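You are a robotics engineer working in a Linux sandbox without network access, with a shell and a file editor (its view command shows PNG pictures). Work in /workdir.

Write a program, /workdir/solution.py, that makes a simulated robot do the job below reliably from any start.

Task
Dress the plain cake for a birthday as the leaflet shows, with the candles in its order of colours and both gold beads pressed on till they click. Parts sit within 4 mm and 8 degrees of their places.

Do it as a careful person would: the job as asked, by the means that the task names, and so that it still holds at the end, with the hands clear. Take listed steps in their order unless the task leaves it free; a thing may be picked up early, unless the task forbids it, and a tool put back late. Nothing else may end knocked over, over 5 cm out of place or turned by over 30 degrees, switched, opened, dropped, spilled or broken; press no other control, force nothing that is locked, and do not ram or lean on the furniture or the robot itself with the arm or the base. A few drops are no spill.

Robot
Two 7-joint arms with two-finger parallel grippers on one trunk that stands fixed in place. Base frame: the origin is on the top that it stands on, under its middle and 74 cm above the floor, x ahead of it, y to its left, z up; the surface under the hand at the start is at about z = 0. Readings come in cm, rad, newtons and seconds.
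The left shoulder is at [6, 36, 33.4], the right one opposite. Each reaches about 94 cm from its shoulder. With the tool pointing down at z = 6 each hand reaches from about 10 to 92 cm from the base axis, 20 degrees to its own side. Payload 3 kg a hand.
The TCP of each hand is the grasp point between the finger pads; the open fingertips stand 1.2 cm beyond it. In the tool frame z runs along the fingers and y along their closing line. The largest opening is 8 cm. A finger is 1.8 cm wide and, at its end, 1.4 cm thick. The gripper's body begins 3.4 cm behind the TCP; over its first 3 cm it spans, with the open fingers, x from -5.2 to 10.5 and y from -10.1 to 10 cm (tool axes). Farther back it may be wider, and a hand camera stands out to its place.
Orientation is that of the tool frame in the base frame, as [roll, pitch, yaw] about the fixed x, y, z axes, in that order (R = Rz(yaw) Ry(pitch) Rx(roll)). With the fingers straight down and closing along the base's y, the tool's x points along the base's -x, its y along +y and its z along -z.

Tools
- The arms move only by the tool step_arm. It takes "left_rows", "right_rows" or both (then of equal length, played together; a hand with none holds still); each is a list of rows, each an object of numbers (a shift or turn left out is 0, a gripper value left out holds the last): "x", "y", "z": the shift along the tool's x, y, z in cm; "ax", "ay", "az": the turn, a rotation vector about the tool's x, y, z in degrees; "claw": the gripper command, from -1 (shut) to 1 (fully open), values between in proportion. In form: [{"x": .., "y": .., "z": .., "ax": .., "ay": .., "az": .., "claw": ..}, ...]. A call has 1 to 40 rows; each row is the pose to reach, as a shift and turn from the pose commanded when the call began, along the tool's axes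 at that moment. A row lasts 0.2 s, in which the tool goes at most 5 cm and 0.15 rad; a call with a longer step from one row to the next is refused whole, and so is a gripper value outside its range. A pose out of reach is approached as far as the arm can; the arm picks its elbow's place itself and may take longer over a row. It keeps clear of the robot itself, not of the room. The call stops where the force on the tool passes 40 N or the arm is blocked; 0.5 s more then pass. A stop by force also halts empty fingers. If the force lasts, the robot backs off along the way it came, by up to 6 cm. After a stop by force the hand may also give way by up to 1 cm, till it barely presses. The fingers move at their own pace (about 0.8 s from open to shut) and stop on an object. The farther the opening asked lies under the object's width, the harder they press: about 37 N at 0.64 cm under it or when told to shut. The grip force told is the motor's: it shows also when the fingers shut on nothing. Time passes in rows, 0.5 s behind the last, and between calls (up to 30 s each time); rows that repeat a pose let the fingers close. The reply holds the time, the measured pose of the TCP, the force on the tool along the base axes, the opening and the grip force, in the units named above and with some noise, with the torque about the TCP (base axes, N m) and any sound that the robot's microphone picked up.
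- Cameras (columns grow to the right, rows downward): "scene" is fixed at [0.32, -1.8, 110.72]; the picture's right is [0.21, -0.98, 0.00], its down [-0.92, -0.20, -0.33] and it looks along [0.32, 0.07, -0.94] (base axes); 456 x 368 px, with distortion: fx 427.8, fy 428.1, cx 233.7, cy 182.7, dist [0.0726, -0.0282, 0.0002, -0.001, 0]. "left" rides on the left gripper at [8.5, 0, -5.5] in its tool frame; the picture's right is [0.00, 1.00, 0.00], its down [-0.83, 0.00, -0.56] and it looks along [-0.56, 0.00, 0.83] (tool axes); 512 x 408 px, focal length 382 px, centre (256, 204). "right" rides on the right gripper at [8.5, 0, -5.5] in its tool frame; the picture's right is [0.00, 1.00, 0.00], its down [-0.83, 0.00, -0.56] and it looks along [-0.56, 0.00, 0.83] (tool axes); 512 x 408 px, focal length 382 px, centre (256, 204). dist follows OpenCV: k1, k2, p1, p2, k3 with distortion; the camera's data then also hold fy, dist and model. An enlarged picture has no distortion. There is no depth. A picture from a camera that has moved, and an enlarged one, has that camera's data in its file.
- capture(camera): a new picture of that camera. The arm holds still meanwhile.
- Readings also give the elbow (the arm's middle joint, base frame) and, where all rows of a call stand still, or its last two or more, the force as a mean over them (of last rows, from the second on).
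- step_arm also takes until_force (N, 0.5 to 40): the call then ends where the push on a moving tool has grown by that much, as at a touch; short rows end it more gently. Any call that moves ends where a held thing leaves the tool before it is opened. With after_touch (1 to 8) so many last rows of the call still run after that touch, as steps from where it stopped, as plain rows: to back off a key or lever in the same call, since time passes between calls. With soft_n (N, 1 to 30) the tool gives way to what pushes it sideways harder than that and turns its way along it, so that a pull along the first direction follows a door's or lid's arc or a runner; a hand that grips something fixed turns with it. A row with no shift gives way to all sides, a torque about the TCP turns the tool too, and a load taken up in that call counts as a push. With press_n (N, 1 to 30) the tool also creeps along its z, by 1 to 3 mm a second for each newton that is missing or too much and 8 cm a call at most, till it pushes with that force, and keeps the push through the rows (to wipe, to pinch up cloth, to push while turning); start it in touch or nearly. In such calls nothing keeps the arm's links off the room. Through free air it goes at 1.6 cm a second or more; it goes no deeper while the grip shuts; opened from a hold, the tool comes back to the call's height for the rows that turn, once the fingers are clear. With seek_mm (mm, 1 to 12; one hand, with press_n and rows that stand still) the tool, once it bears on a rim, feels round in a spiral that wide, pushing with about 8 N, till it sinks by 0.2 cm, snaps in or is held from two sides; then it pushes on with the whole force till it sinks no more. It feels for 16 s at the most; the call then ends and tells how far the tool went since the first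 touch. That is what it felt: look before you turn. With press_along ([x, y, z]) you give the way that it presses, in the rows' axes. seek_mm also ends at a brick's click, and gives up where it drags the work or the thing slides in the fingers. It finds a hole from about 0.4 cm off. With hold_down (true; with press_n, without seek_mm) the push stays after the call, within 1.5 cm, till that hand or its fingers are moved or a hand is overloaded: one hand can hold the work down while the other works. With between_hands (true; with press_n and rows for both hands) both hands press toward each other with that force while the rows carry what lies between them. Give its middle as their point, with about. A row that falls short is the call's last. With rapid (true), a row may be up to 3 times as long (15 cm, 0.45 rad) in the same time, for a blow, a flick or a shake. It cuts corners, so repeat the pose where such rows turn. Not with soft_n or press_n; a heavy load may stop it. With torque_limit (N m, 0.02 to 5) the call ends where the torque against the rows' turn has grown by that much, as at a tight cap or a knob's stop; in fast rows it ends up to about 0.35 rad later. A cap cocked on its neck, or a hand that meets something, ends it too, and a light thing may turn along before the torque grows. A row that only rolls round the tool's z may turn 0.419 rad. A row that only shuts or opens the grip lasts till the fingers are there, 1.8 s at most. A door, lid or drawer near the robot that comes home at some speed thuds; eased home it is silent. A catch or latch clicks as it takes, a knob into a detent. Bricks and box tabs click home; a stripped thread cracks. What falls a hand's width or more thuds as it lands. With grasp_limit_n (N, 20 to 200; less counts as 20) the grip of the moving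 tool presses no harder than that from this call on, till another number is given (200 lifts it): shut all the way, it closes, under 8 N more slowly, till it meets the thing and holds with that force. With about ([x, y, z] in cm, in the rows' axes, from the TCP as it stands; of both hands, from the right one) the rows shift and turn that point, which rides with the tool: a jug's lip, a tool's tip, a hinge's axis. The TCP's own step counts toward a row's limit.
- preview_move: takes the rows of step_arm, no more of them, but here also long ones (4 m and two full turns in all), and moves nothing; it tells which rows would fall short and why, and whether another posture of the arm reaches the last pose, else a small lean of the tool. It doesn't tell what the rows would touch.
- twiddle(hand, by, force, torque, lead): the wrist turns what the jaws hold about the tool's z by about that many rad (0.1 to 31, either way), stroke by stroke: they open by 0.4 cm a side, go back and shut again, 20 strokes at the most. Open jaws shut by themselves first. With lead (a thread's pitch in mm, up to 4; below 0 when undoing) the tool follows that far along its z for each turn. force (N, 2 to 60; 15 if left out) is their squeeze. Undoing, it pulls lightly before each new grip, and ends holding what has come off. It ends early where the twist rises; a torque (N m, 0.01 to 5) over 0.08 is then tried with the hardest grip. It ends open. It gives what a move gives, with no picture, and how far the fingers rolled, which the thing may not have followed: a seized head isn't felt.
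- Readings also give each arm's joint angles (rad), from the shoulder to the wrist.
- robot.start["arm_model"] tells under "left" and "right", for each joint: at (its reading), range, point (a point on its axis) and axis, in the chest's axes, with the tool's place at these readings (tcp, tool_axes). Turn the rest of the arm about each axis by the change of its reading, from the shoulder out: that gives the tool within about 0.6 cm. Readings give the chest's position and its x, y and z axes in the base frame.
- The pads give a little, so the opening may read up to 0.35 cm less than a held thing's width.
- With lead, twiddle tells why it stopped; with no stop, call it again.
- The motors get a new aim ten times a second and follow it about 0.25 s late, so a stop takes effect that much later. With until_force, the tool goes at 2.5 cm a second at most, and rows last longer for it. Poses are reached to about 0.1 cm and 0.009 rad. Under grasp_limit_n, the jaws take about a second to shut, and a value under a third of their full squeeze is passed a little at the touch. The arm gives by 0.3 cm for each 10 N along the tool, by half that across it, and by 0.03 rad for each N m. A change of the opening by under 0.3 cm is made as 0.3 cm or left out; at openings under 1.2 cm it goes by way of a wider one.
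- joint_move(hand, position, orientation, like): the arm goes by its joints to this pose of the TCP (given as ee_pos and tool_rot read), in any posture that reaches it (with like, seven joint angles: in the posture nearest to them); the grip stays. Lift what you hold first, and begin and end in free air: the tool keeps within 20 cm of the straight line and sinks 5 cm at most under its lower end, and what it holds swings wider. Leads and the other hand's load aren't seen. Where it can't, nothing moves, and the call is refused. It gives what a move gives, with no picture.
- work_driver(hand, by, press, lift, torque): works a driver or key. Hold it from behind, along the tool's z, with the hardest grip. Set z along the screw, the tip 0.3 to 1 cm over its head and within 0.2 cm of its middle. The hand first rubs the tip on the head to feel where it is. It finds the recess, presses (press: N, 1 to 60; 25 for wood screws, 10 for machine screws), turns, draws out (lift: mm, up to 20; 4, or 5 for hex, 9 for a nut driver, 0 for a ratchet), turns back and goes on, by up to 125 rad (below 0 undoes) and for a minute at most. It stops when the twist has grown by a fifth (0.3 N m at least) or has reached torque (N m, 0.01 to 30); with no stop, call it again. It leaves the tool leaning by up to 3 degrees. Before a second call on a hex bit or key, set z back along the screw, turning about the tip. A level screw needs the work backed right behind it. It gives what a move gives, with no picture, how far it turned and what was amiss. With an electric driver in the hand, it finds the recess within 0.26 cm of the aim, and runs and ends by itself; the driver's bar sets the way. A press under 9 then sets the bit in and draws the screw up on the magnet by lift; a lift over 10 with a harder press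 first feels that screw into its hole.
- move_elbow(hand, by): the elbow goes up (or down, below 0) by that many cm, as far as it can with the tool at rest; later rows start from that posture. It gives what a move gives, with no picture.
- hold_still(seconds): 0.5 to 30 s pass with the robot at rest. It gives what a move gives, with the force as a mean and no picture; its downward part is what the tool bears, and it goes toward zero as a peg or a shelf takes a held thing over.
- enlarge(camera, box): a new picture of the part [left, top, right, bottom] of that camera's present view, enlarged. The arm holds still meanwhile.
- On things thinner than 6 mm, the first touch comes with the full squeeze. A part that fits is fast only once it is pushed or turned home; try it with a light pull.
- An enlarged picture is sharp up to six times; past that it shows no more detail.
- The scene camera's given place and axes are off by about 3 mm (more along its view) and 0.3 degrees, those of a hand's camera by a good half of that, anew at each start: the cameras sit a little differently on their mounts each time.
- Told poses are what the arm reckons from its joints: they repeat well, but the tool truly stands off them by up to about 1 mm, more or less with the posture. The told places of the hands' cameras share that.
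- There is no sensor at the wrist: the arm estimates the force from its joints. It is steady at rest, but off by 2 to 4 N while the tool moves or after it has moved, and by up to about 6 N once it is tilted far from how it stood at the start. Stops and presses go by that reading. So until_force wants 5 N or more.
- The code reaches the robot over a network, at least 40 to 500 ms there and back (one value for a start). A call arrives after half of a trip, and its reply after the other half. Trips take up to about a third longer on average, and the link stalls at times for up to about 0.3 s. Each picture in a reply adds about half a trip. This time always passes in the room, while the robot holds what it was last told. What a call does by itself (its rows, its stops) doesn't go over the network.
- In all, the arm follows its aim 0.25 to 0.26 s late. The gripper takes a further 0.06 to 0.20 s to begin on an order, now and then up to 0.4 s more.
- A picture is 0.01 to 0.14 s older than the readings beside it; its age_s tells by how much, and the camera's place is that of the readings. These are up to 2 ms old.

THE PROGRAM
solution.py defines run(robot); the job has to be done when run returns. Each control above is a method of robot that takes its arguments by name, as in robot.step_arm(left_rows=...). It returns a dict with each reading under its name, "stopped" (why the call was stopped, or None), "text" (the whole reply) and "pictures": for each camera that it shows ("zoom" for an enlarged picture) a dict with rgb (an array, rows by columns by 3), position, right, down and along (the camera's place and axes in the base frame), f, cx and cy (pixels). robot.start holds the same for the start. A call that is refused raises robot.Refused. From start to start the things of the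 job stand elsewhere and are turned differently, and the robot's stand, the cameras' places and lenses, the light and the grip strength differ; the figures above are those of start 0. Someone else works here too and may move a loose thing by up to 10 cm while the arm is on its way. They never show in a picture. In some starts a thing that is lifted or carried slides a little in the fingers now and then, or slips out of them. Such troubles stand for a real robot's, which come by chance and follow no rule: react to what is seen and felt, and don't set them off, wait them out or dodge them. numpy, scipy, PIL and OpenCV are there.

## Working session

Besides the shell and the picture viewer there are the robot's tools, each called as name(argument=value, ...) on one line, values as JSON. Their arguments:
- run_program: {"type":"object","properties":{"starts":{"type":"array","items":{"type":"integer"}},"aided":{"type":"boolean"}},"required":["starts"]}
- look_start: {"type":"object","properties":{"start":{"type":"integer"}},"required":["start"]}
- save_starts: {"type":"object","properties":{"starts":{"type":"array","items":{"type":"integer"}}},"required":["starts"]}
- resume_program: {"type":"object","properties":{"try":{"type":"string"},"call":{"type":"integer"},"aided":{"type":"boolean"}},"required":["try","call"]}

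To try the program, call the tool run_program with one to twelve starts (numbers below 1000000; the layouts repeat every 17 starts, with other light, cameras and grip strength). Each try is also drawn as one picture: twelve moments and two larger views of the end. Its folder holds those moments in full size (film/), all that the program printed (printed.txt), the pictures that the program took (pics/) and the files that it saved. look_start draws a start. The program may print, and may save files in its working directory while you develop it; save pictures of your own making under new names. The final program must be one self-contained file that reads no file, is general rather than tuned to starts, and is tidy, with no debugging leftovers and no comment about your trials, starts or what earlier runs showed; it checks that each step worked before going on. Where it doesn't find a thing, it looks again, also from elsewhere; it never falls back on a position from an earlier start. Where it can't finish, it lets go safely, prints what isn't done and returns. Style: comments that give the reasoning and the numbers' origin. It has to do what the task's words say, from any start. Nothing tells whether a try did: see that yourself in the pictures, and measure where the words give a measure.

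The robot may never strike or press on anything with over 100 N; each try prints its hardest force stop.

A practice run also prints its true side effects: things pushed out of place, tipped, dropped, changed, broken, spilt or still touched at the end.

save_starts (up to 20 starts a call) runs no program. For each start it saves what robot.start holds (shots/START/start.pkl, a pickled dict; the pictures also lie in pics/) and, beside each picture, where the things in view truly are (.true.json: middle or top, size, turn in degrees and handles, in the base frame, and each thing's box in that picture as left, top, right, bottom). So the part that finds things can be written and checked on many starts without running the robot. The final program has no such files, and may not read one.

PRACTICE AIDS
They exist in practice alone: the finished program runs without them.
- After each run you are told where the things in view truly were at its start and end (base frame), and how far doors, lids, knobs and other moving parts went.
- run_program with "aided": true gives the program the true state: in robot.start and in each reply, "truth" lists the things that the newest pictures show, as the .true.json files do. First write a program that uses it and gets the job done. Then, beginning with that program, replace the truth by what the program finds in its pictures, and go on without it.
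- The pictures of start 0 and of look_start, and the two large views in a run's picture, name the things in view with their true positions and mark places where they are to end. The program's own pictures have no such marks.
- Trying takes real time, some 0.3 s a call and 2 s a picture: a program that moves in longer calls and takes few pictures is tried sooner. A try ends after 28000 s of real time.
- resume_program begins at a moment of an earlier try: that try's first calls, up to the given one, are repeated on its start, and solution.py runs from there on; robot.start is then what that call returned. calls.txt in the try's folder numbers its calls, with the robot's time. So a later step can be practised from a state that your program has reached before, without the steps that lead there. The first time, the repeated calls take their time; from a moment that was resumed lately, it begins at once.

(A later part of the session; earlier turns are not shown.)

run_program(starts=[200,201,202,203,204,205,206,207,208,209,210,211])

```text
start 200: the program ran to its end; ended at 7329 s after 3067 calls; force stops 0; side effects: none; picture: runs/040_start200/film.png
truly, at the start (base frame, cm): iced plain cake middle [35.7, -0.8, 3.8], turned -90.0 degrees; candle holder middle [39.9, 41.9, 1.9], turned -177.0 degrees; red candle middle [38.9, 21.8, 4.4], turned -87.0 degrees; candle holder middle [45.8, 33.5, 2.7], turned -71.0 degrees; yellow candle middle [38.2, 35.0, 4.4], turned -87.0 degrees; candle holder middle [42.7, 27.9, 2.7], turned -177.0 degrees; green candle middle [39.2, 17.4, 4.4], turned -87.0 degrees; candle holder middle [43.5, 20.3, 2.7], turned -31.0 degrees; blue candle middle [38.7, 26.2, 4.4], turned -87.0 degrees; candle holder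 middle [33.0, 23.0, 2.7], turned -140.0 degrees; purple candle middle [38.4, 30.6, 4.4], turned -87.0 degrees; banner pole middle [43.1, -26.0, 8.4], turned -101.0 degrees; banner pole middle [41.2, -35.8, 8.4], turned -101.0 degrees; birthday banner middle [36.8, -30.1, 2.3], turned -90.0 degrees; pole bead middle [22.3, -20.2, 0.9], turned 68.0 degrees; pole bead middle [26.2, -37.9, 1.7], turned 76.0 degrees
truly, at the end (base frame, cm): iced plain cake middle [35.7, -0.8, 3.8], turned -90.0 degrees; candle holder middle [33.9, -6.7, 7.3], turned -19.0 degrees; red candle middle [34.1, 5.2, 11.4], turned 153.0 degrees; candle holder middle [34.1, 5.2, 7.3], turned 171.0 degrees; yellow candle middle [30.8, 3.0, 11.4], turned -85.0 degrees; candle holder middle [30.7, -4.5, 7.3], turned 30.0 degrees; green candle middle [29.5, -0.8, 11.4], turned 173.0 degrees; candle holder middle [30.8, 3.0, 7.3], turned -56.0 degrees; blue candle middle [30.7, -4.5, 11.4], turned -79.0 degrees; candle holder middle [29.6, -0.8, 7.3], turned 33.0 degrees; purple candle middle [33.9, -6.8, 11.4], turned 38.0 degrees; banner pole middle [39.3, 5.2, 12.7], turned -151.0 degrees; banner pole middle [39.3, -6.8, 12.7], turned 116.0 degrees; birthday banner middle [36.8, -30.1, 2.3], turned -90.0 degrees; pole bead middle [22.3, -20.2, 0.9], turned 68.0 degrees; pole bead middle [26.2, -37.9, 1.7], turned 76.0 degrees
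right pole: the pole is not to be seen in the hand
right pole: the pole is not to be seen in the hand
right pole: the pole is not to be seen in the hand
right pole: the pole is not to be seen in the hand
right pole: the pole is not to be seen in the hand
right pole: the pole is no longer where it was
right pole: it cannot be found
right pole: it cannot be found
right pole: it cannot be found
right pole: it cannot be found
right pole: it cannot be found
right pole: it cannot be found
right pole: the pole is no longer where it was
right pole: it cannot be found
right pole: it cannot be found
right pole: it cannot be found
right pole: it cannot be found
right pole: it cannot be found
Not done: right pole, banner, bead on the left pole, bead on the right pole

start 201: the program ran to its end; ended at 1016 s after 655 calls; force stops 0; side effects: none; picture: runs/040_start201/film.png
truly, at the start (base frame, cm): iced plain cake middle [27.3, -0.6, 3.8], turned -84.0 degrees; candle holder middle [42.3, 37.2, 2.7], turned -178.0 degrees; red candle middle [38.5, 22.1, 4.4], turned -90.0 degrees; candle holder middle [26.8, 41.3, 1.9], turned 53.0 degrees; yellow candle middle [38.5, 35.3, 4.4], turned -90.0 degrees; candle holder middle [45.1, 28.8, 2.7], turned -102.0 degrees; green candle middle [38.5, 17.7, 4.4], turned -90.0 degrees; candle holder middle [24.5, 15.0, 2.7], turned -83.0 degrees; blue candle middle [38.5, 26.5, 4.4], turned -90.0 degrees; candle holder middle [23.5, 34.4, 2.7], turned -58.0 degrees; purple candle middle [38.5, 30.9, 4.4], turned -90.0 degrees; banner pole middle [42.4, -24.5, 8.4], turned -92.0 degrees; banner pole middle [42.2, -34.5, 8.4], turned -92.0 degrees; birthday banner middle [36.9, -40.6, 2.3], turned 88.0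 degrees; pole bead middle [15.9, -18.5, 0.9], turned 70.0 degrees; pole bead middle [25.2, -29.5, 1.7], turned 29.0 degrees
truly, at the end (base frame, cm): iced plain cake middle [27.1, -0.6, 3.8], turned -84.0 degrees; candle holder middle [26.0, -6.7, 7.3], turned 61.0 degrees; red candle middle [24.8, 5.1, 11.4], turned 124.0 degrees; candle holder middle [24.8, 5.1, 7.3], turned 175.0 degrees; yellow candle middle [21.8, 2.5, 11.4], turned 72.0 degrees; candle holder middle [22.6, -4.8, 7.3], turned 110.0 degrees; green candle middle [20.9, -1.3, 11.4], turned -28.0 degrees; candle holder middle [20.9, -1.3, 7.3], turned -144.0 degrees; blue candle middle [22.6, -4.8, 11.4], turned -40.0 degrees; candle holder middle [21.8, 2.5, 7.3], turned 98.0 degrees; purple candle middle [26.0, -6.7, 11.4], turned 57.0 degrees; banner pole middle [30.1, 5.7, 12.7], turned -101.0 degrees; banner pole middle [31.4, -6.3, 12.7], turned -67.0 degrees; birthday banner middle [30.7, -0.3, 17.5], turned 96.0 degrees; pole bead middle [30.1, 5.7, 20.2], turned -12.0 degrees; pole bead middle [31.4, -6.3, 20.2], turned 40.0 degrees
banner: the banner is no longer where it was
The cake is dressed.

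start 202: the program ran to its end; ended at 1359 s after 752 calls; force stops 0; side effects: none; picture: runs/040_start202/film.png
truly, at the start (base frame, cm): iced plain cake middle [35.5, 8.5, 3.8], turned -90.0 degrees; candle holder middle [43.1, 42.9, 2.7], turned 60.0 degrees; red candle middle [38.5, 32.1, 4.4], turned -90.0 degrees; candle holder middle [33.1, 53.8, 1.1], turned 93.0 degrees; yellow candle middle [38.5, 45.3, 4.4], turned -90.0 degrees; candle holder middle [33.2, 41.9, 1.9], turned -91.0 degrees; green candle middle [38.5, 27.7, 4.4], turned -90.0 degrees; candle holder middle [26.8, 23.5, 1.9], turned 168.0 degrees; blue candle middle [38.5, 36.5, 4.4], turned -90.0 degrees; candle holder middle [43.5, 28.6, 2.7], turned -2.0 degrees; purple candle middle [38.5, 40.9, 4.4], turned -90.0 degrees; banner pole middle [41.5, -14.5, 8.4], turned -90.0 degrees; banner pole middle [41.5, -24.5, 8.4], turned -90.0 degrees; birthday banner middle [31.9, -14.3, 2.3], turned 98.0 degrees; pole bead middle [17.3, -7.4, 0.8], turned 94.0 degrees; pole bead middle [31.4, -29.6, 1.7], turned 29.0 degrees
truly, at the end (base frame, cm): iced plain cake middle [35.3, 8.5, 3.8], turned -90.0 degrees; candle holder middle [33.6, 14.5, 7.3], turned 170.0 degrees; red candle middle [33.6, 14.5, 11.4], turned 103.0 degrees; candle holder middle [33.6, 2.6, 7.3], turned -49.0 degrees; yellow candle middle [30.3, 12.3, 11.4], turned -116.0 degrees; candle holder middle [30.4, 4.8, 7.3], turned -61.0 degrees; green candle middle [29.1, 8.5, 11.4], turned -45.0 degrees; candle holder middle [29.1, 8.5, 7.3], turned 86.0 degrees; blue candle middle [30.4, 4.8, 11.4], turned -55.0 degrees; candle holder middle [30.3, 12.3, 7.3], turned -5.0 degrees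; purple candle middle [33.6, 2.6, 11.4], turned 46.0 degrees; banner pole middle [38.9, 14.6, 12.7], turned -60.0 degrees; banner pole middle [38.9, 2.5, 12.7], turned -103.0 degrees; birthday banner middle [38.9, 8.5, 17.5], turned -90.0 degrees; pole bead middle [38.9, 14.6, 20.2], turned -24.0 degrees; pole bead middle [38.9, 2.5, 20.2], turned -107.0 degrees
holder 5: there is no way to take the holder
The cake is dressed.

start 203: the program ran to its end; ended at 1126 s after 739 calls; force stops 0; side effects: none; picture: runs/040_start203/film.png
truly, at the start (base frame, cm): iced plain cake middle [36.0, 7.8, 3.8], turned -95.0 degrees; candle holder middle [33.0, 43.3, 2.7], turned -95.0 degrees; red candle middle [38.5, 32.1, 4.4], turned -90.0 degrees; candle holder middle [34.4, 51.4, 1.9], turned -71.0 degrees; yellow candle middle [38.5, 45.3, 4.4], turned -90.0 degrees; candle holder middle [42.9, 37.0, 2.7], turned -138.0 degrees; green candle middle [38.5, 27.7, 4.4], turned -90.0 degrees; candle holder middle [46.1, 23.7, 1.9], turned -54.0 degrees; blue candle middle [38.5, 36.5, 4.4], turned -90.0 degrees; candle holder middle [42.0, 33.3, 1.9], turned 60.0 degrees; purple candle middle [38.5, 40.9, 4.4], turned -90.0 degrees; banner pole middle [41.9, -20.0, 8.4], turned -97.0 degrees; banner pole middle [40.8, -29.9, 8.4], turned -97.0 degrees; birthday cake leaflet middle [61.1, 10.4, 13.3], turned -91.0 degrees; candle board middle [34.5, 36.5, 1.6], turned -90.0 degrees; banner board middle [34.4, -24.1, 1.6], turned -97.0 degrees
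truly, at the end (base frame, cm): iced plain cake middle [35.9, 7.9, 3.8], turned -95.0 degrees; candle holder middle [34.6, 14.0, 7.3], turned -46.0 degrees; red candle middle [34.6, 14.0, 11.4], turned 119.0 degrees; candle holder middle [33.7, 2.2, 7.3], turned 82.0 degrees; yellow candle middle [31.2, 12.0, 11.4], turned -126.0 degrees; candle holder middle [30.6, 4.7, 7.3], turned 86.0 degrees; green candle middle [29.6, 8.5, 11.4], turned -60.0 degrees; candle holder middle [29.6, 8.5, 7.3], turned -76.0 degrees; blue candle middle [30.6, 4.6, 11.4], turned -50.0 degrees; candle holder middle [31.2, 12.0, 7.3], turned -135.0 degrees; purple candle middle [33.7, 2.2, 11.4], turned 44.0 degrees; banner pole middle [40.0, 13.6, 12.7], turned -127.0 degrees; banner pole middle [39.0, 1.6, 12.7], turned -126.0 degrees; birthday banner middle [39.4, 7.7, 17.5], turned -95.0 degrees; pole bead middle [40.0, 13.6, 20.2], turned -100.0 degrees; pole bead middle [39.0, 1.6, 20.2], turned -70.0 degrees
right pole: it did not go in
bead on the left pole: the bead has moved
bead on the left pole: the bead is no longer where it was
bead on the left pole: its place is not where it was
The cake is dressed.

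start 204: the program ran to its end; ended at 1838 s after 1086 calls; force stops 0; side effects: none; picture: runs/040_start204/film.png
truly, at the start (base frame, cm): iced plain cake middle [33.9, 4.0, 3.8], turned -179.0 degrees; candle holder middle [42.9, 35.8, 1.9], turned -160.0 degrees; red candle middle [38.5, 27.1, 4.4], turned -90.0 degrees; candle holder middle [45.7, 39.6, 2.7], turned -58.0 degrees; yellow candle middle [38.5, 40.3, 4.4], turned -90.0 degrees; candle holder middle [29.3, 48.9, 1.9], turned -16.0 degrees; green candle middle [38.5, 22.7, 4.4], turned -90.0 degrees; candle holder middle [32.0, 24.9, 1.9], turned 96.0 degrees; blue candle middle [38.5, 31.5, 4.4], turned -90.0 degrees; candle holder middle [46.3, 23.3, 2.7], turned -150.0 degrees; purple candle middle [38.5, 35.9, 4.4], turned -90.0 degrees; banner pole middle [43.3, -19.6, 8.4], turned -83.0 degrees; banner pole middle [44.5, -29.6, 8.4], turned -83.0 degrees; birthday banner middle [31.2, -35.1, 2.3], turned 15.0 degrees; candle board middle [34.5, 31.5, 1.6], turned -90.0 degrees; birthday cake leaflet middle [62.3, -0.6, 13.3], turned -92.0 degrees
truly, at the end (base frame, cm): iced plain cake middle [33.9, 4.2, 3.8], turned -179.0 degrees; candle holder middle [39.9, 6.0, 7.3], turned -54.0 degrees; red candle middle [39.9, 5.9, 11.4], turned -4.0 degrees; candle holder middle [30.2, 9.1, 7.3], turned -19.0 degrees; yellow candle middle [37.6, 9.2, 11.4], turned -104.0 degrees; candle holder middle [28.0, 5.8, 7.3], turned -96.0 degrees; green candle middle [33.8, 10.4, 11.4], turned -110.0 degrees; candle holder middle [33.8, 10.4, 7.3], turned 32.0 degrees; blue candle middle [30.2, 9.1, 11.4], turned -130.0 degrees; candle holder middle [37.6, 9.2, 7.3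], turned -50.0 degrees; purple candle middle [27.9, 5.7, 11.4], turned -31.0 degrees; banner pole middle [40.0, 0.6, 12.7], turned -82.0 degrees; banner pole middle [28.0, 0.5, 12.7], turned -77.0 degrees; birthday banner middle [34.0, 0.6, 17.5], turned -179.0 degrees; pole bead middle [40.0, 0.6, 20.2], turned 179.0 degrees; pole bead middle [28.0, 0.5, 20.2], turned -45.0 degrees
holder 4: there is no way to take the holder
holder 1: the holder is no longer where it was
holder 5: the holder is no longer where it was
holder 5: the holder is no longer where it was
holder 5: it cannot be found
The cake is dressed.

start 205: the program ran to its end; ended at 1210 s after 815 calls; force stops 0; side effects: none; picture: runs/040_start205/film.png
truly, at the start (base frame, cm): iced plain cake middle [37.4, -10.2, 3.8], turned -90.0 degrees; candle holder middle [45.0, 19.7, 1.9], turned 161.0 degrees; red candle middle [38.5, 12.1, 4.4], turned -90.0 degrees; candle holder middle [43.3, 15.6, 1.9], turned 86.0 degrees; yellow candle middle [38.5, 25.3, 4.4], turned -90.0 degrees; green candle middle [38.5, 7.7, 4.4], turned -90.0 degrees; candle holder middle [44.6, 5.0, 2.7], turned -25.0 degrees; blue candle middle [38.5, 16.5, 4.4], turned -90.0 degrees; candle holder middle [23.8, 28.3, 1.9], turned 77.0 degrees; purple candle middle [38.5, 20.9, 4.4], turned -90.0 degrees; banner pole middle [42.6, -34.7, 8.4], turned -85.0 degrees; banner pole middle [43.4, -44.7, 8.4], turned -85.0 degrees; birthday banner middle [38.5, -43.6, 2.3], turned 81.0 degrees; pole bead middle [20.7, -34.8, 0.9], turned 128.0 degrees; pole bead middle [42.6, -27.7, 1.7], turned 139.0 degrees; birthday cake leaflet middle [61.0, -6.0, 13.3], turned -90.0 degrees
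truly, at the end (base frame, cm): iced plain cake middle [37.2, -10.2, 3.8], turned -90.0 degrees; candle holder middle [35.5, -16.1, 7.3], turned 82.0 degrees; red candle middle [35.5, -4.3, 11.4], turned 105.0 degrees; candle holder middle [32.3, -6.4, 7.3], turned 98.0 degrees; yellow candle middle [32.3, -6.4, 11.4], turned -1.0 degrees; candle holder middle [35.5, -4.3, 7.3], turned -82.0 degrees; green candle middle [31.1, -10.2, 11.4], turned -16.0 degrees; candle holder middle [31.1, -10.2, 7.3], turned -51.0 degrees; blue candle middle [32.2, -13.9, 11.4], turned -37.0 degrees; candle holder middle [32.2, -13.9, 7.3], turned -8.0 degrees; purple candle middle [35.5, -16.1, 11.4], turned 73.0 degrees; banner pole middle [40.9, -4.2, 12.7], turned -53.0 degrees; banner pole middle [40.8, -16.3, 12.7], turned -32.0 degrees; birthday banner middle [40.8, -10.3, 17.5], turned 90.0 degrees; pole bead middle [40.8, -16.3, 20.2], turned -176.0 degrees; pole bead middle [40.9, -4.2, 20.2], turned -61.0 degrees
left pole: the pole slipped out of the hand
holder 4: there is no way to take the holder
green candle: the left hand needs a new plan
The cake is dressed.

start 206: the program ran to its end; ended at 960 s after 677 calls; force stops 0; side effects: none; picture: runs/040_start206/film.png
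truly, at the start (base frame, cm): iced plain cake middle [35.4, -1.5, 3.8], turned -91.0 degrees; candle holder middle [32.7, 40.5, 1.9], turned 51.0 degrees; red candle middle [38.5, 22.1, 4.4], turned -90.0 degrees; candle holder middle [31.7, 28.8, 2.7], turned -70.0 degrees; yellow candle middle [38.5, 35.3, 4.4], turned -90.0 degrees; candle holder middle [42.2, 38.1, 2.7], turned 128.0 degrees; green candle middle [38.5, 17.7, 4.4], turned -90.0 degrees; candle holder middle [21.6, 13.9, 1.9], turned -46.0 degrees; blue candle middle [38.5, 26.5, 4.4], turned -90.0 degrees; candle holder middle [22.6, 24.7, 2.7], turned -34.0 degrees; purple candle middle [38.5, 30.9, 4.4], turned -90.0 degrees; banner pole middle [41.6, -23.8, 8.4], turned -88.0 degrees; banner pole middle [41.9, -33.8, 8.4], turned -88.0 degrees; birthday banner middle [25.1, -39.1, 2.3], turned 30.0 degrees; pole bead middle [16.7, -14.7, 0.9], turned 47.0 degrees; pole bead middle [36.2, -43.6, 0.9], turned 45.0 degrees
truly, at the end (base frame, cm): iced plain cake middle [35.2, -1.6, 3.7], turned -91.0 degrees; candle holder middle [33.4, -7.5, 7.2], turned 123.0 degrees; red candle middle [33.5, 4.4, 11.4], turned 87.0 degrees; candle holder middle [30.1, -5.2, 7.2], turned -62.0 degrees; yellow candle middle [30.2, 2.2, 11.4], turned -2.0 degrees; candle holder middle [33.5, 4.4, 7.2], turned -90.0 degrees; green candle middle [28.9, -1.5, 11.4], turned -30.0 degrees; candle holder middle [28.9, -1.5, 7.2], turned 162.0 degrees; blue candle middle [30.1, -5.2, 11.4], turned -50.0 degrees; candle holder middle [30.2, 2.2, 7.2], turned 95.0 degrees; purple candle middle [33.3, -7.5, 11.4], turned 61.0 degrees; banner pole middle [38.8, 4.4, 12.7], turned -136.0 degrees; banner pole middle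 [38.7, -7.6, 12.7], turned -51.0 degrees; birthday banner middle [38.8, -1.6, 17.5], turned -92.0 degrees; pole bead middle [38.8, 4.4, 20.1], turned 95.0 degrees; pole bead middle [38.7, -7.6, 20.1], turned -148.0 degrees
bead on the right pole: it did not go in
bead on the right pole: the right hand needs a new plan
holder 2: it did not go in
The cake is dressed.

start 207: the program ran to its end; ended at 1465 s after 949 calls; force stops 0; side effects: none; picture: runs/040_start207/film.png
truly, at the start (base frame, cm): iced plain cake middle [35.5, 8.5, 3.8], turned -90.0 degrees; candle holder middle [44.8, 36.8, 2.7], turned -28.0 degrees; red candle middle [41.1, 32.4, 4.4], turned -90.0 degrees; candle holder middle [46.3, 41.9, 2.7], turned 109.0 degrees; yellow candle middle [41.1, 45.6, 4.4], turned -90.0 degrees; candle holder middle [37.9, 43.6, 2.7], turned -80.0 degrees; green candle middle [41.1, 28.0, 4.4], turned -90.0 degrees; candle holder middle [24.4, 32.0, 1.9], turned 81.0 degrees; blue candle middle [41.1, 36.8, 4.4], turned -90.0 degrees; candle holder middle [20.0, 23.6, 1.9], turned 66.0 degrees; purple candle middle [41.1, 41.2, 4.4], turned -90.0 degrees; banner pole middle [41.5, -15.5, 8.4], turned -93.0 degrees; banner pole middle [41.0, -25.5, 8.4], turned -93.0 degrees; birthday banner middle [30.4, -20.6, 2.3], turned 25.0 degrees; pole bead middle [21.9, -6.0, 0.9], turned 118.0 degrees; pole bead middle [35.1, -32.2, 1.7], turned 100.0 degrees
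truly, at the end (base frame, cm): 
bead on the left pole: it did not go in
bead on the left pole: it did not go in
bead on the left pole: the bead is not to be seen in the hand
bead on the left pole: it did not go in
bead on the left pole: it did not go in
bead on the left pole: it did not go in
bead on the left pole: there is no way on with this grip
bead on the left pole: there is no way on with this grip
bead on the left pole: there is no way on with this grip
bead on the left pole: there is no way on with this grip
bead on the left pole: there is no way on with this grip
bead on the right pole: the bead is no longer where it was
bead on the right pole: there is no way to take the bead
bead on the right pole: there is no way to take the bead
bead on the right pole: there is no way to take the bead
holder 3: its place is not where it was
purple candle: it did not go in
purple candle: it did not go in
bead on the left pole: there is no way to take the bead
bead on the left pole: there is no way to take the bead
bead on the left pole: there is no way to take the bead
bead on the left pole: there is no way to take the bead
bead on the left pole: there is no way to take the bead
bead on the left pole: there is no way to take the bead
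bead on the left pole: there is no way to take the bead
bead on the left pole: there is no way to take the bead
bead on the left pole: there is no way to take the bead
bead on the left pole: there is no way to take the bead
Not done: bead on the left pole

start 208: the program ran to its end; ended at 1490 s after 890 calls; force stops 0; side effects: none; picture: runs/040_start208/film.png
truly, at the start (base frame, cm): iced plain cake middle [22.0, -2.1, 3.8], turned -97.0 degrees; candle holder middle [28.2, 31.7, 1.9], turned 41.0 degrees; red candle middle [33.5, 22.1, 4.4], turned -90.0 degrees; candle holder middle [34.5, 42.2, 1.9], turned -125.0 degrees; yellow candle middle [33.5, 35.3, 4.4], turned -90.0 degrees; candle holder middle [28.7, 28.9, 1.9], turned -80.0 degrees; green candle middle [33.5, 17.7, 4.4], turned -90.0 degrees; candle holder middle [18.1, 15.9, 2.7], turned -113.0 degrees; blue candle middle [33.5, 26.5, 4.4], turned -90.0 degrees; candle holder middle [29.5, 10.6, 1.9], turned 107.0 degrees; purple candle middle [33.5, 30.9, 4.4], turned -90.0 degrees; banner pole middle [36.7, -28.8, 8.4], turned -88.0 degrees; banner pole middle [37.0, -38.8, 8.4], turned -88.0 degrees; birthday banner middle [22.9, -38.5, 2.3], turned -143.0 degrees; pole bead middle [10.2, -25.2, 0.9], turned -154.0 degrees; pole bead middle [27.2, -22.7, 1.7], turned -152.0 degrees
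truly, at the end (base frame, cm): iced plain cake middle [21.9, -2.0, 3.8], turned -97.0 degrees; candle holder middle [19.5, -7.8, 7.3], turned 148.0 degrees; red candle middle [20.8, 4.1, 11.4], turned 135.0 degrees; candle holder middle [16.6, -5.1, 7.3], turned -31.0 degrees; yellow candle middle [17.4, 2.3, 11.4], turned 176.0 degrees; candle holder middle [20.9, 4.1, 7.3], turned 39.0 degrees; green candle middle [15.7, -1.3, 11.4], turned -48.0 degrees; candle holder middle [15.7, -1.3, 7.3], turned 107.0 degrees; blue candle middle [16.6, -5.2, 11.4], turned 96.0 degrees; candle holder middle [17.4, 2.3, 7.3], turned -52.0 degrees; purple candle middle [19.5, -7.8, 11.4], turned 78.0 degrees; banner pole middle [26.2, 3.5, 12.7], turned -56.0 degrees; banner pole middle [24.8, -8.5, 12.7], turned -38.0 degrees; birthday banner middle [25.5, -2.5, 17.5], turned 83.0 degrees; pole bead middle [24.8, -8.5, 20.2], turned 169.0 degrees; pole bead middle [26.2, 3.5, 20.2], turned -124.0 degrees
bead on the right pole: there is no way to take the bead
holder 4: there is no way to take the holder
holder 4: there is no way to take the holder
purple candle: the left arm has no free way
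purple candle: the left arm has no free way
purple candle: the left arm has no free way
purple candle: the left arm has no free way
purple candle: the left arm has no free way
The cake is dressed.

start 209: the program ran to its end; ended at 1038 s after 646 calls; force stops 0; side effects: none; picture: runs/040_start209/film.png
truly, at the start (base frame, cm): iced plain cake middle [37.1, -3.1, 3.8], turned 178.0 degrees; candle holder middle [46.2, 35.9, 2.7], turned -174.0 degrees; red candle middle [38.5, 22.1, 4.4], turned -90.0 degrees; candle holder middle [45.1, 31.6, 1.9], turned -135.0 degrees; yellow candle middle [38.5, 35.3, 4.4], turned -90.0 degrees; candle holder middle [33.9, 27.3, 2.7], turned -133.0 degrees; green candle middle [38.5, 17.7, 4.4], turned -90.0 degrees; candle holder middle [22.6, 16.5, 2.7], turned -134.0 degrees; blue candle middle [38.5, 26.5, 4.4], turned -90.0 degrees; candle holder middle [35.9, 12.3, 1.1], turned 122.0 degrees; purple candle middle [38.5, 30.9, 4.4], turned -90.0 degrees; banner pole middle [41.5, -24.5, 8.4], turned -90.0 degrees; banner pole middle [41.5, -34.5, 8.4], turned -90.0 degrees; birthday banner middle [44.2, -43.6, 1.5], turned 16.0 degrees; pole bead middle [24.3, -24.5, 1.7], turned -109.0 degrees; pole bead middle [26.7, -37.7, 1.7], turned 104.0 degrees
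truly, at the end (base frame, cm): iced plain cake middle [37.1, -3.0, 3.8], turned 178.0 degrees; candle holder middle [43.1, -1.4, 7.3], turned -154.0 degrees; red candle middle [43.0, -1.4, 11.4], turned -3.0 degrees; candle holder middle [33.5, 2.1, 7.3], turned 77.0 degrees; yellow candle middle [41.0, 1.9, 11.4], turned -117.0 degrees; candle holder middle [41.0, 1.9, 7.3], turned -62.0 degrees; green candle middle [37.2, 3.3, 11.4], turned -141.0 degrees; candle holder middle [37.2, 3.3, 7.3], turned -70.0 degrees; blue candle middle [33.5, 2.1, 11.4], turned -127.0 degrees; candle holder middle [31.2, -1.1, 7.3], turned -1.0 degrees; purple candle middle [31.2, -1.1, 11.4], turned -9.0 degrees; banner pole middle [43.0, -6.8, 12.7], turned -93.0 degrees; banner pole middle [31.0, -6.4, 12.7], turned -42.0 degrees; birthday banner middle [37.0, -6.6, 17.5], turned -2.0 degrees; pole bead middle [43.0, -6.8, 20.2], turned -132.0 degrees; pole bead middle [31.0, -6.4, 20.2], turned 153.0 degrees
holder 3: there is no way to take the holder
The cake is dressed.

start 210: the program ran to its end; ended at 1232 s after 761 calls; force stops 0; side effects: none; picture: runs/040_start210/film.png
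truly, at the start (base frame, cm): iced plain cake middle [28.5, -1.4, 3.8], turned 11.0 degrees; candle holder middle [32.3, 28.8, 1.9], turned 30.0 degrees; red candle middle [38.5, 22.1, 4.4], turned -90.0 degrees; candle holder middle [35.1, 41.5, 1.9], turned -74.0 degrees; yellow candle middle [38.5, 35.3, 4.4], turned -90.0 degrees; candle holder middle [45.6, 37.8, 1.9], turned 62.0 degrees; green candle middle [38.5, 17.7, 4.4], turned -90.0 degrees; candle holder middle [44.0, 26.1, 1.9], turned 2.0 degrees; blue candle middle [38.5, 26.5, 4.4], turned -90.0 degrees; candle holder middle [24.6, 43.9, 1.9], turned 10.0 degrees; purple candle middle [38.5, 30.9, 4.4], turned -90.0 degrees; banner pole middle [45.1, -27.2, 8.4], turned -95.0 degrees; banner pole middle [44.3, -37.2, 8.4], turned -95.0 degrees; birthday banner middle [30.4, -42.0, 2.3], turned -176.0 degrees; pole bead middle [14.3, -20.6, 0.9], turned 105.0 degrees; pole bead middle [26.4, -30.9, 1.7], turned 44.0 degrees
truly, at the end (base frame, cm): iced plain cake middle [28.6, -1.6, 3.8], turned 11.0 degrees; candle holder middle [29.7, -7.6, 7.3], turned 64.0 degrees; red candle middle [23.0, -4.4, 11.4], turned -146.0 degrees; candle holder middle [23.0, -4.4, 7.3], turned -77.0 degrees; yellow candle middle [25.8, -7.1, 11.4], turned 89.0 degrees; candle holder middle [33.1, -5.7, 7.3], turned -128.0 degrees; green candle middle [29.7, -7.6, 11.4], turned -122.0 degrees; candle holder middle [25.8, -7.1, 7.3], turned 159.0 degrees; blue candle middle [33.1, -5.7, 11.4], turned -44.0 degrees; candle holder middle [34.7, -2.2, 7.3], turned -84.0 degrees; purple candle middle [34.8, -2.2, 11.4], turned -179.0 degrees; banner pole middle [22.0, 0.9, 12.7], turned -96.0 degrees; banner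 pole middle [33.8, 3.0, 12.7], turned -94.0 degrees; birthday banner middle [27.9, 2.0, 17.5], turned -170.0 degrees; pole bead middle [22.0, 0.9, 20.2], turned 26.0 degrees; pole bead middle [33.8, 3.0, 20.2], turned 12.0 degrees
holder 3: there is no way to take the holder
holder 3: there is no way to take the holder
The cake is dressed.

start 211: the program ran to its end; ended at 1312 s after 691 calls; force stops 0; side effects: none; picture: runs/040_start211/film.png
truly, at the start (base frame, cm): iced plain cake middle [36.9, 7.7, 3.8], turned -92.0 degrees; candle holder middle [34.8, 50.0, 1.1], turned 52.0 degrees; red candle middle [38.5, 32.1, 4.4], turned -90.0 degrees; candle holder middle [42.9, 51.9, 1.9], turned 150.0 degrees; yellow candle middle [38.5, 45.3, 4.4], turned -90.0 degrees; candle holder middle [32.8, 39.5, 2.7], turned -64.0 degrees; green candle middle [38.5, 27.7, 4.4], turned -90.0 degrees; candle holder middle [33.6, 27.1, 2.7], turned 38.0 degrees; blue candle middle [38.5, 36.5, 4.4], turned -90.0 degrees; candle holder middle [42.6, 32.0, 1.9], turned 110.0 degrees; purple candle middle [38.5, 40.9, 4.4], turned -90.0 degrees; banner pole middle [41.3, -15.0, 8.4], turned -93.0 degrees; banner pole middle [40.8, -24.9, 8.4], turned -93.0 degrees; birthday banner middle [48.2, -17.4, 1.1], turned -74.0 degrees; pole bead middle [17.0, -14.7, 0.9], turned 83.0 degrees; pole bead middle [22.9, -31.2, 1.7], turned 100.0 degrees
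truly, at the end (base frame, cm): iced plain cake middle [36.7, 7.7, 3.8], turned -92.0 degrees; candle holder middle [35.2, 13.7, 7.3], turned -63.0 degrees; red candle middle [35.1, 13.6, 11.4], turned 115.0 degrees; candle holder middle [34.8, 1.8, 7.3], turned -131.0 degrees; yellow candle middle [31.8, 11.6, 11.4], turned -126.0 degrees; candle holder middle [31.6, 4.1, 7.3], turned 137.0 degrees; green candle middle [30.5, 7.9, 11.4], turned -54.0 degrees; candle holder middle [30.5, 7.9, 7.3], turned 160.0 degrees; blue candle middle [31.6, 4.1, 11.4], turned -42.0 degrees; candle holder middle [31.8, 11.6, 7.3], turned -113.0 degrees; purple candle middle [34.8, 1.8, 11.4], turned 34.0 degrees; banner pole middle [40.5, 13.6, 12.7], turned -77.0 degrees; banner pole middle [40.1, 1.5, 12.7], turned -122.0 degrees; birthday banner middle [40.3, 7.5, 17.5], turned -92.0 degrees; pole bead middle [40.5, 13.6, 20.2], turned 150.0 degrees; pole bead middle [40.1, 1.5, 20.2], turned 59.0 degrees
banner: the banner is no longer where it was
banner: the banner is no longer where it was
purple candle: it is not seen to sit right
The cake is dressed.
```

```bash
cd /workdir; ls runs/040_start200 runs/040_start200/pics | head -30; sed -n 1,12p runs/040_start200/calls.txt | cut -c1-260; cat dev/pic.py; cat mont.py
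```

```text
runs/040_start200:
calls.txt
film
film.png
pics
printed.txt
solution.py

runs/040_start200/pics:
000_left.json
000_left.png
000_right.json
000_right.png
000_scene.json
000_scene.png
009_right.json
009_right.png
010_zoom.json
010_zoom.png
014_right.json
014_right.png
015_zoom.json
015_zoom.png
021_left.json
021_left.png
022_zoom.json
022_zoom.png
025_zoom.json
025_zoom.png
031_right.json
1 3.9 s step_arm
2 7.7 s step_arm
3 10.2 s joint_move
4 11.3 s hold_still
5 13.2 s joint_move
6 14.3 s hold_still
7 14.4 s capture
8 15.7 s enlarge
9 17.6 s joint_move
10 18.6 s hold_still
11 18.7 s capture
12 19.0 s enlarge
"""python3 dev/pic.py RUN call call ... -> v/p.png"""
import sys; sys.path.insert(0,'/workdir')
from dev.replay import *
rec=records(sys.argv[1]); ims=[]
for c in sys.argv[2:]:
    c=int(c)
    for p in rec[c][2]['pictures'].values():
        im=cv2.imread(p['file']); k=(3 if len(sys.argv)>6 else 2)
        im=cv2.resize(im,(1280//k,1020//k),interpolation=cv2.INTER_AREA); cv2.putText(im,str(c),(4,16),0,0.6,(0,0,255),2); ims.append(im)
while len(ims)%k: ims.append(0*ims[0])
cv2.imwrite('/workdir/v/p.png',np.vstack([np.hstack(ims[i:i+k]) for i in range(0,len(ims),k)]))
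import sys,cv2,numpy as np
def mont(ims,out,cols=3,scale=1.0):
    ims=[cv2.imread(f) if isinstance(f,str) else f for f in ims]
    if scale!=1: ims=[cv2.resize(i,None,fx=scale,fy=scale,interpolation=cv2.INTER_CUBIC if scale>1 else cv2.INTER_AREA) for i in ims]
    h=max(i.shape[0] for i in ims); w=max(i.shape[1] for i in ims)
    rows=(len(ims)+cols-1)//cols
    M=np.zeros((rows*h,cols*w,3),np.uint8)
    for k,i in enumerate(ims):
        M[k//cols*h:k//cols*h+i.shape[0],k%cols*w:k%cols*w+i.shape[1]]=i
    cv2.imwrite(out,M)
if __name__=='__main__':
    out,cols,scale=sys.argv[1],int(sys.argv[2]),float(sys.argv[3])
    mont(sys.argv[4:],out,cols,scale)
```

```bash
cd /workdir; ls runs/040_start200 runs/040_start207; wc -l src/*
```

```text
Run 036 (aided 2,4,7,9,10,11,14,15,16): all ok but 4 (bead by right base: 'left hand fell short')
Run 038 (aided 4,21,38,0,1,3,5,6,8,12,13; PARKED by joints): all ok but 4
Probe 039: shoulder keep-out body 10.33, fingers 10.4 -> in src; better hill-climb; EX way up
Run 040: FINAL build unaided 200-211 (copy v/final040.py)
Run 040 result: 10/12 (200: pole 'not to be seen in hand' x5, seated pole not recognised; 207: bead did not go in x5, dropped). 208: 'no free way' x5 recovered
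runs/040_start200:
calls.txt
film
film.png
pics
printed.txt
solution.py

runs/040_start207:
calls.txt
film
film.png
pics
printed.txt
solution.py
   106 src/p1_base.py
   342 src/p2_fit.py
   252 src/p3_body.py
   280 src/p4_parts.py
   189 src/p5_arm.py
   305 src/p6_scene.py
   448 src/p7_plan.py
   601 src/p8_job.py
  2523 total
```

```bash
cd /workdir; cat runs/040_start200/printed.txt; echo ------; cat runs/040_start207/printed.txt
```

```text
right pole: the pole is not to be seen in the hand
right pole: the pole is not to be seen in the hand
right pole: the pole is not to be seen in the hand
right pole: the pole is not to be seen in the hand
right pole: the pole is not to be seen in the hand
right pole: the pole is no longer where it was
right pole: it cannot be found
right pole: it cannot be found
right pole: it cannot be found
right pole: it cannot be found
right pole: it cannot be found
right pole: it cannot be found
right pole: the pole is no longer where it was
right pole: it cannot be found
right pole: it cannot be found
right pole: it cannot be found
right pole: it cannot be found
right pole: it cannot be found
Not done: right pole, banner, bead on the left pole, bead on the right pole
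------
bead on the left pole: it did not go in
bead on the left pole: it did not go in
bead on the left pole: the bead is not to be seen in the hand
bead on the left pole: it did not go in
bead on the left pole: it did not go in
bead on the left pole: it did not go in
bead on the left pole: there is no way on with this grip
bead on the left pole: there is no way on with this grip
bead on the left pole: there is no way on with this grip
bead on the left pole: there is no way on with this grip
bead on the left pole: there is no way on with this grip
bead on the right pole: the bead is no longer where it was
bead on the right pole: there is no way to take the bead
bead on the right pole: there is no way to take the bead
bead on the right pole: there is no way to take the bead
holder 3: its place is not where it was
purple candle: it did not go in
purple candle: it did not go in
bead on the left pole: there is no way to take the bead
bead on the left pole: there is no way to take the bead
bead on the left pole: there is no way to take the bead
bead on the left pole: there is no way to take the bead
bead on the left pole: there is no way to take the bead
bead on the left pole: there is no way to take the bead
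bead on the left pole: there is no way to take the bead
bead on the left pole: there is no way to take the bead
bead on the left pole: there is no way to take the bead
bead on the left pole: there is no way to take the bead
Not done: bead on the left pole
```

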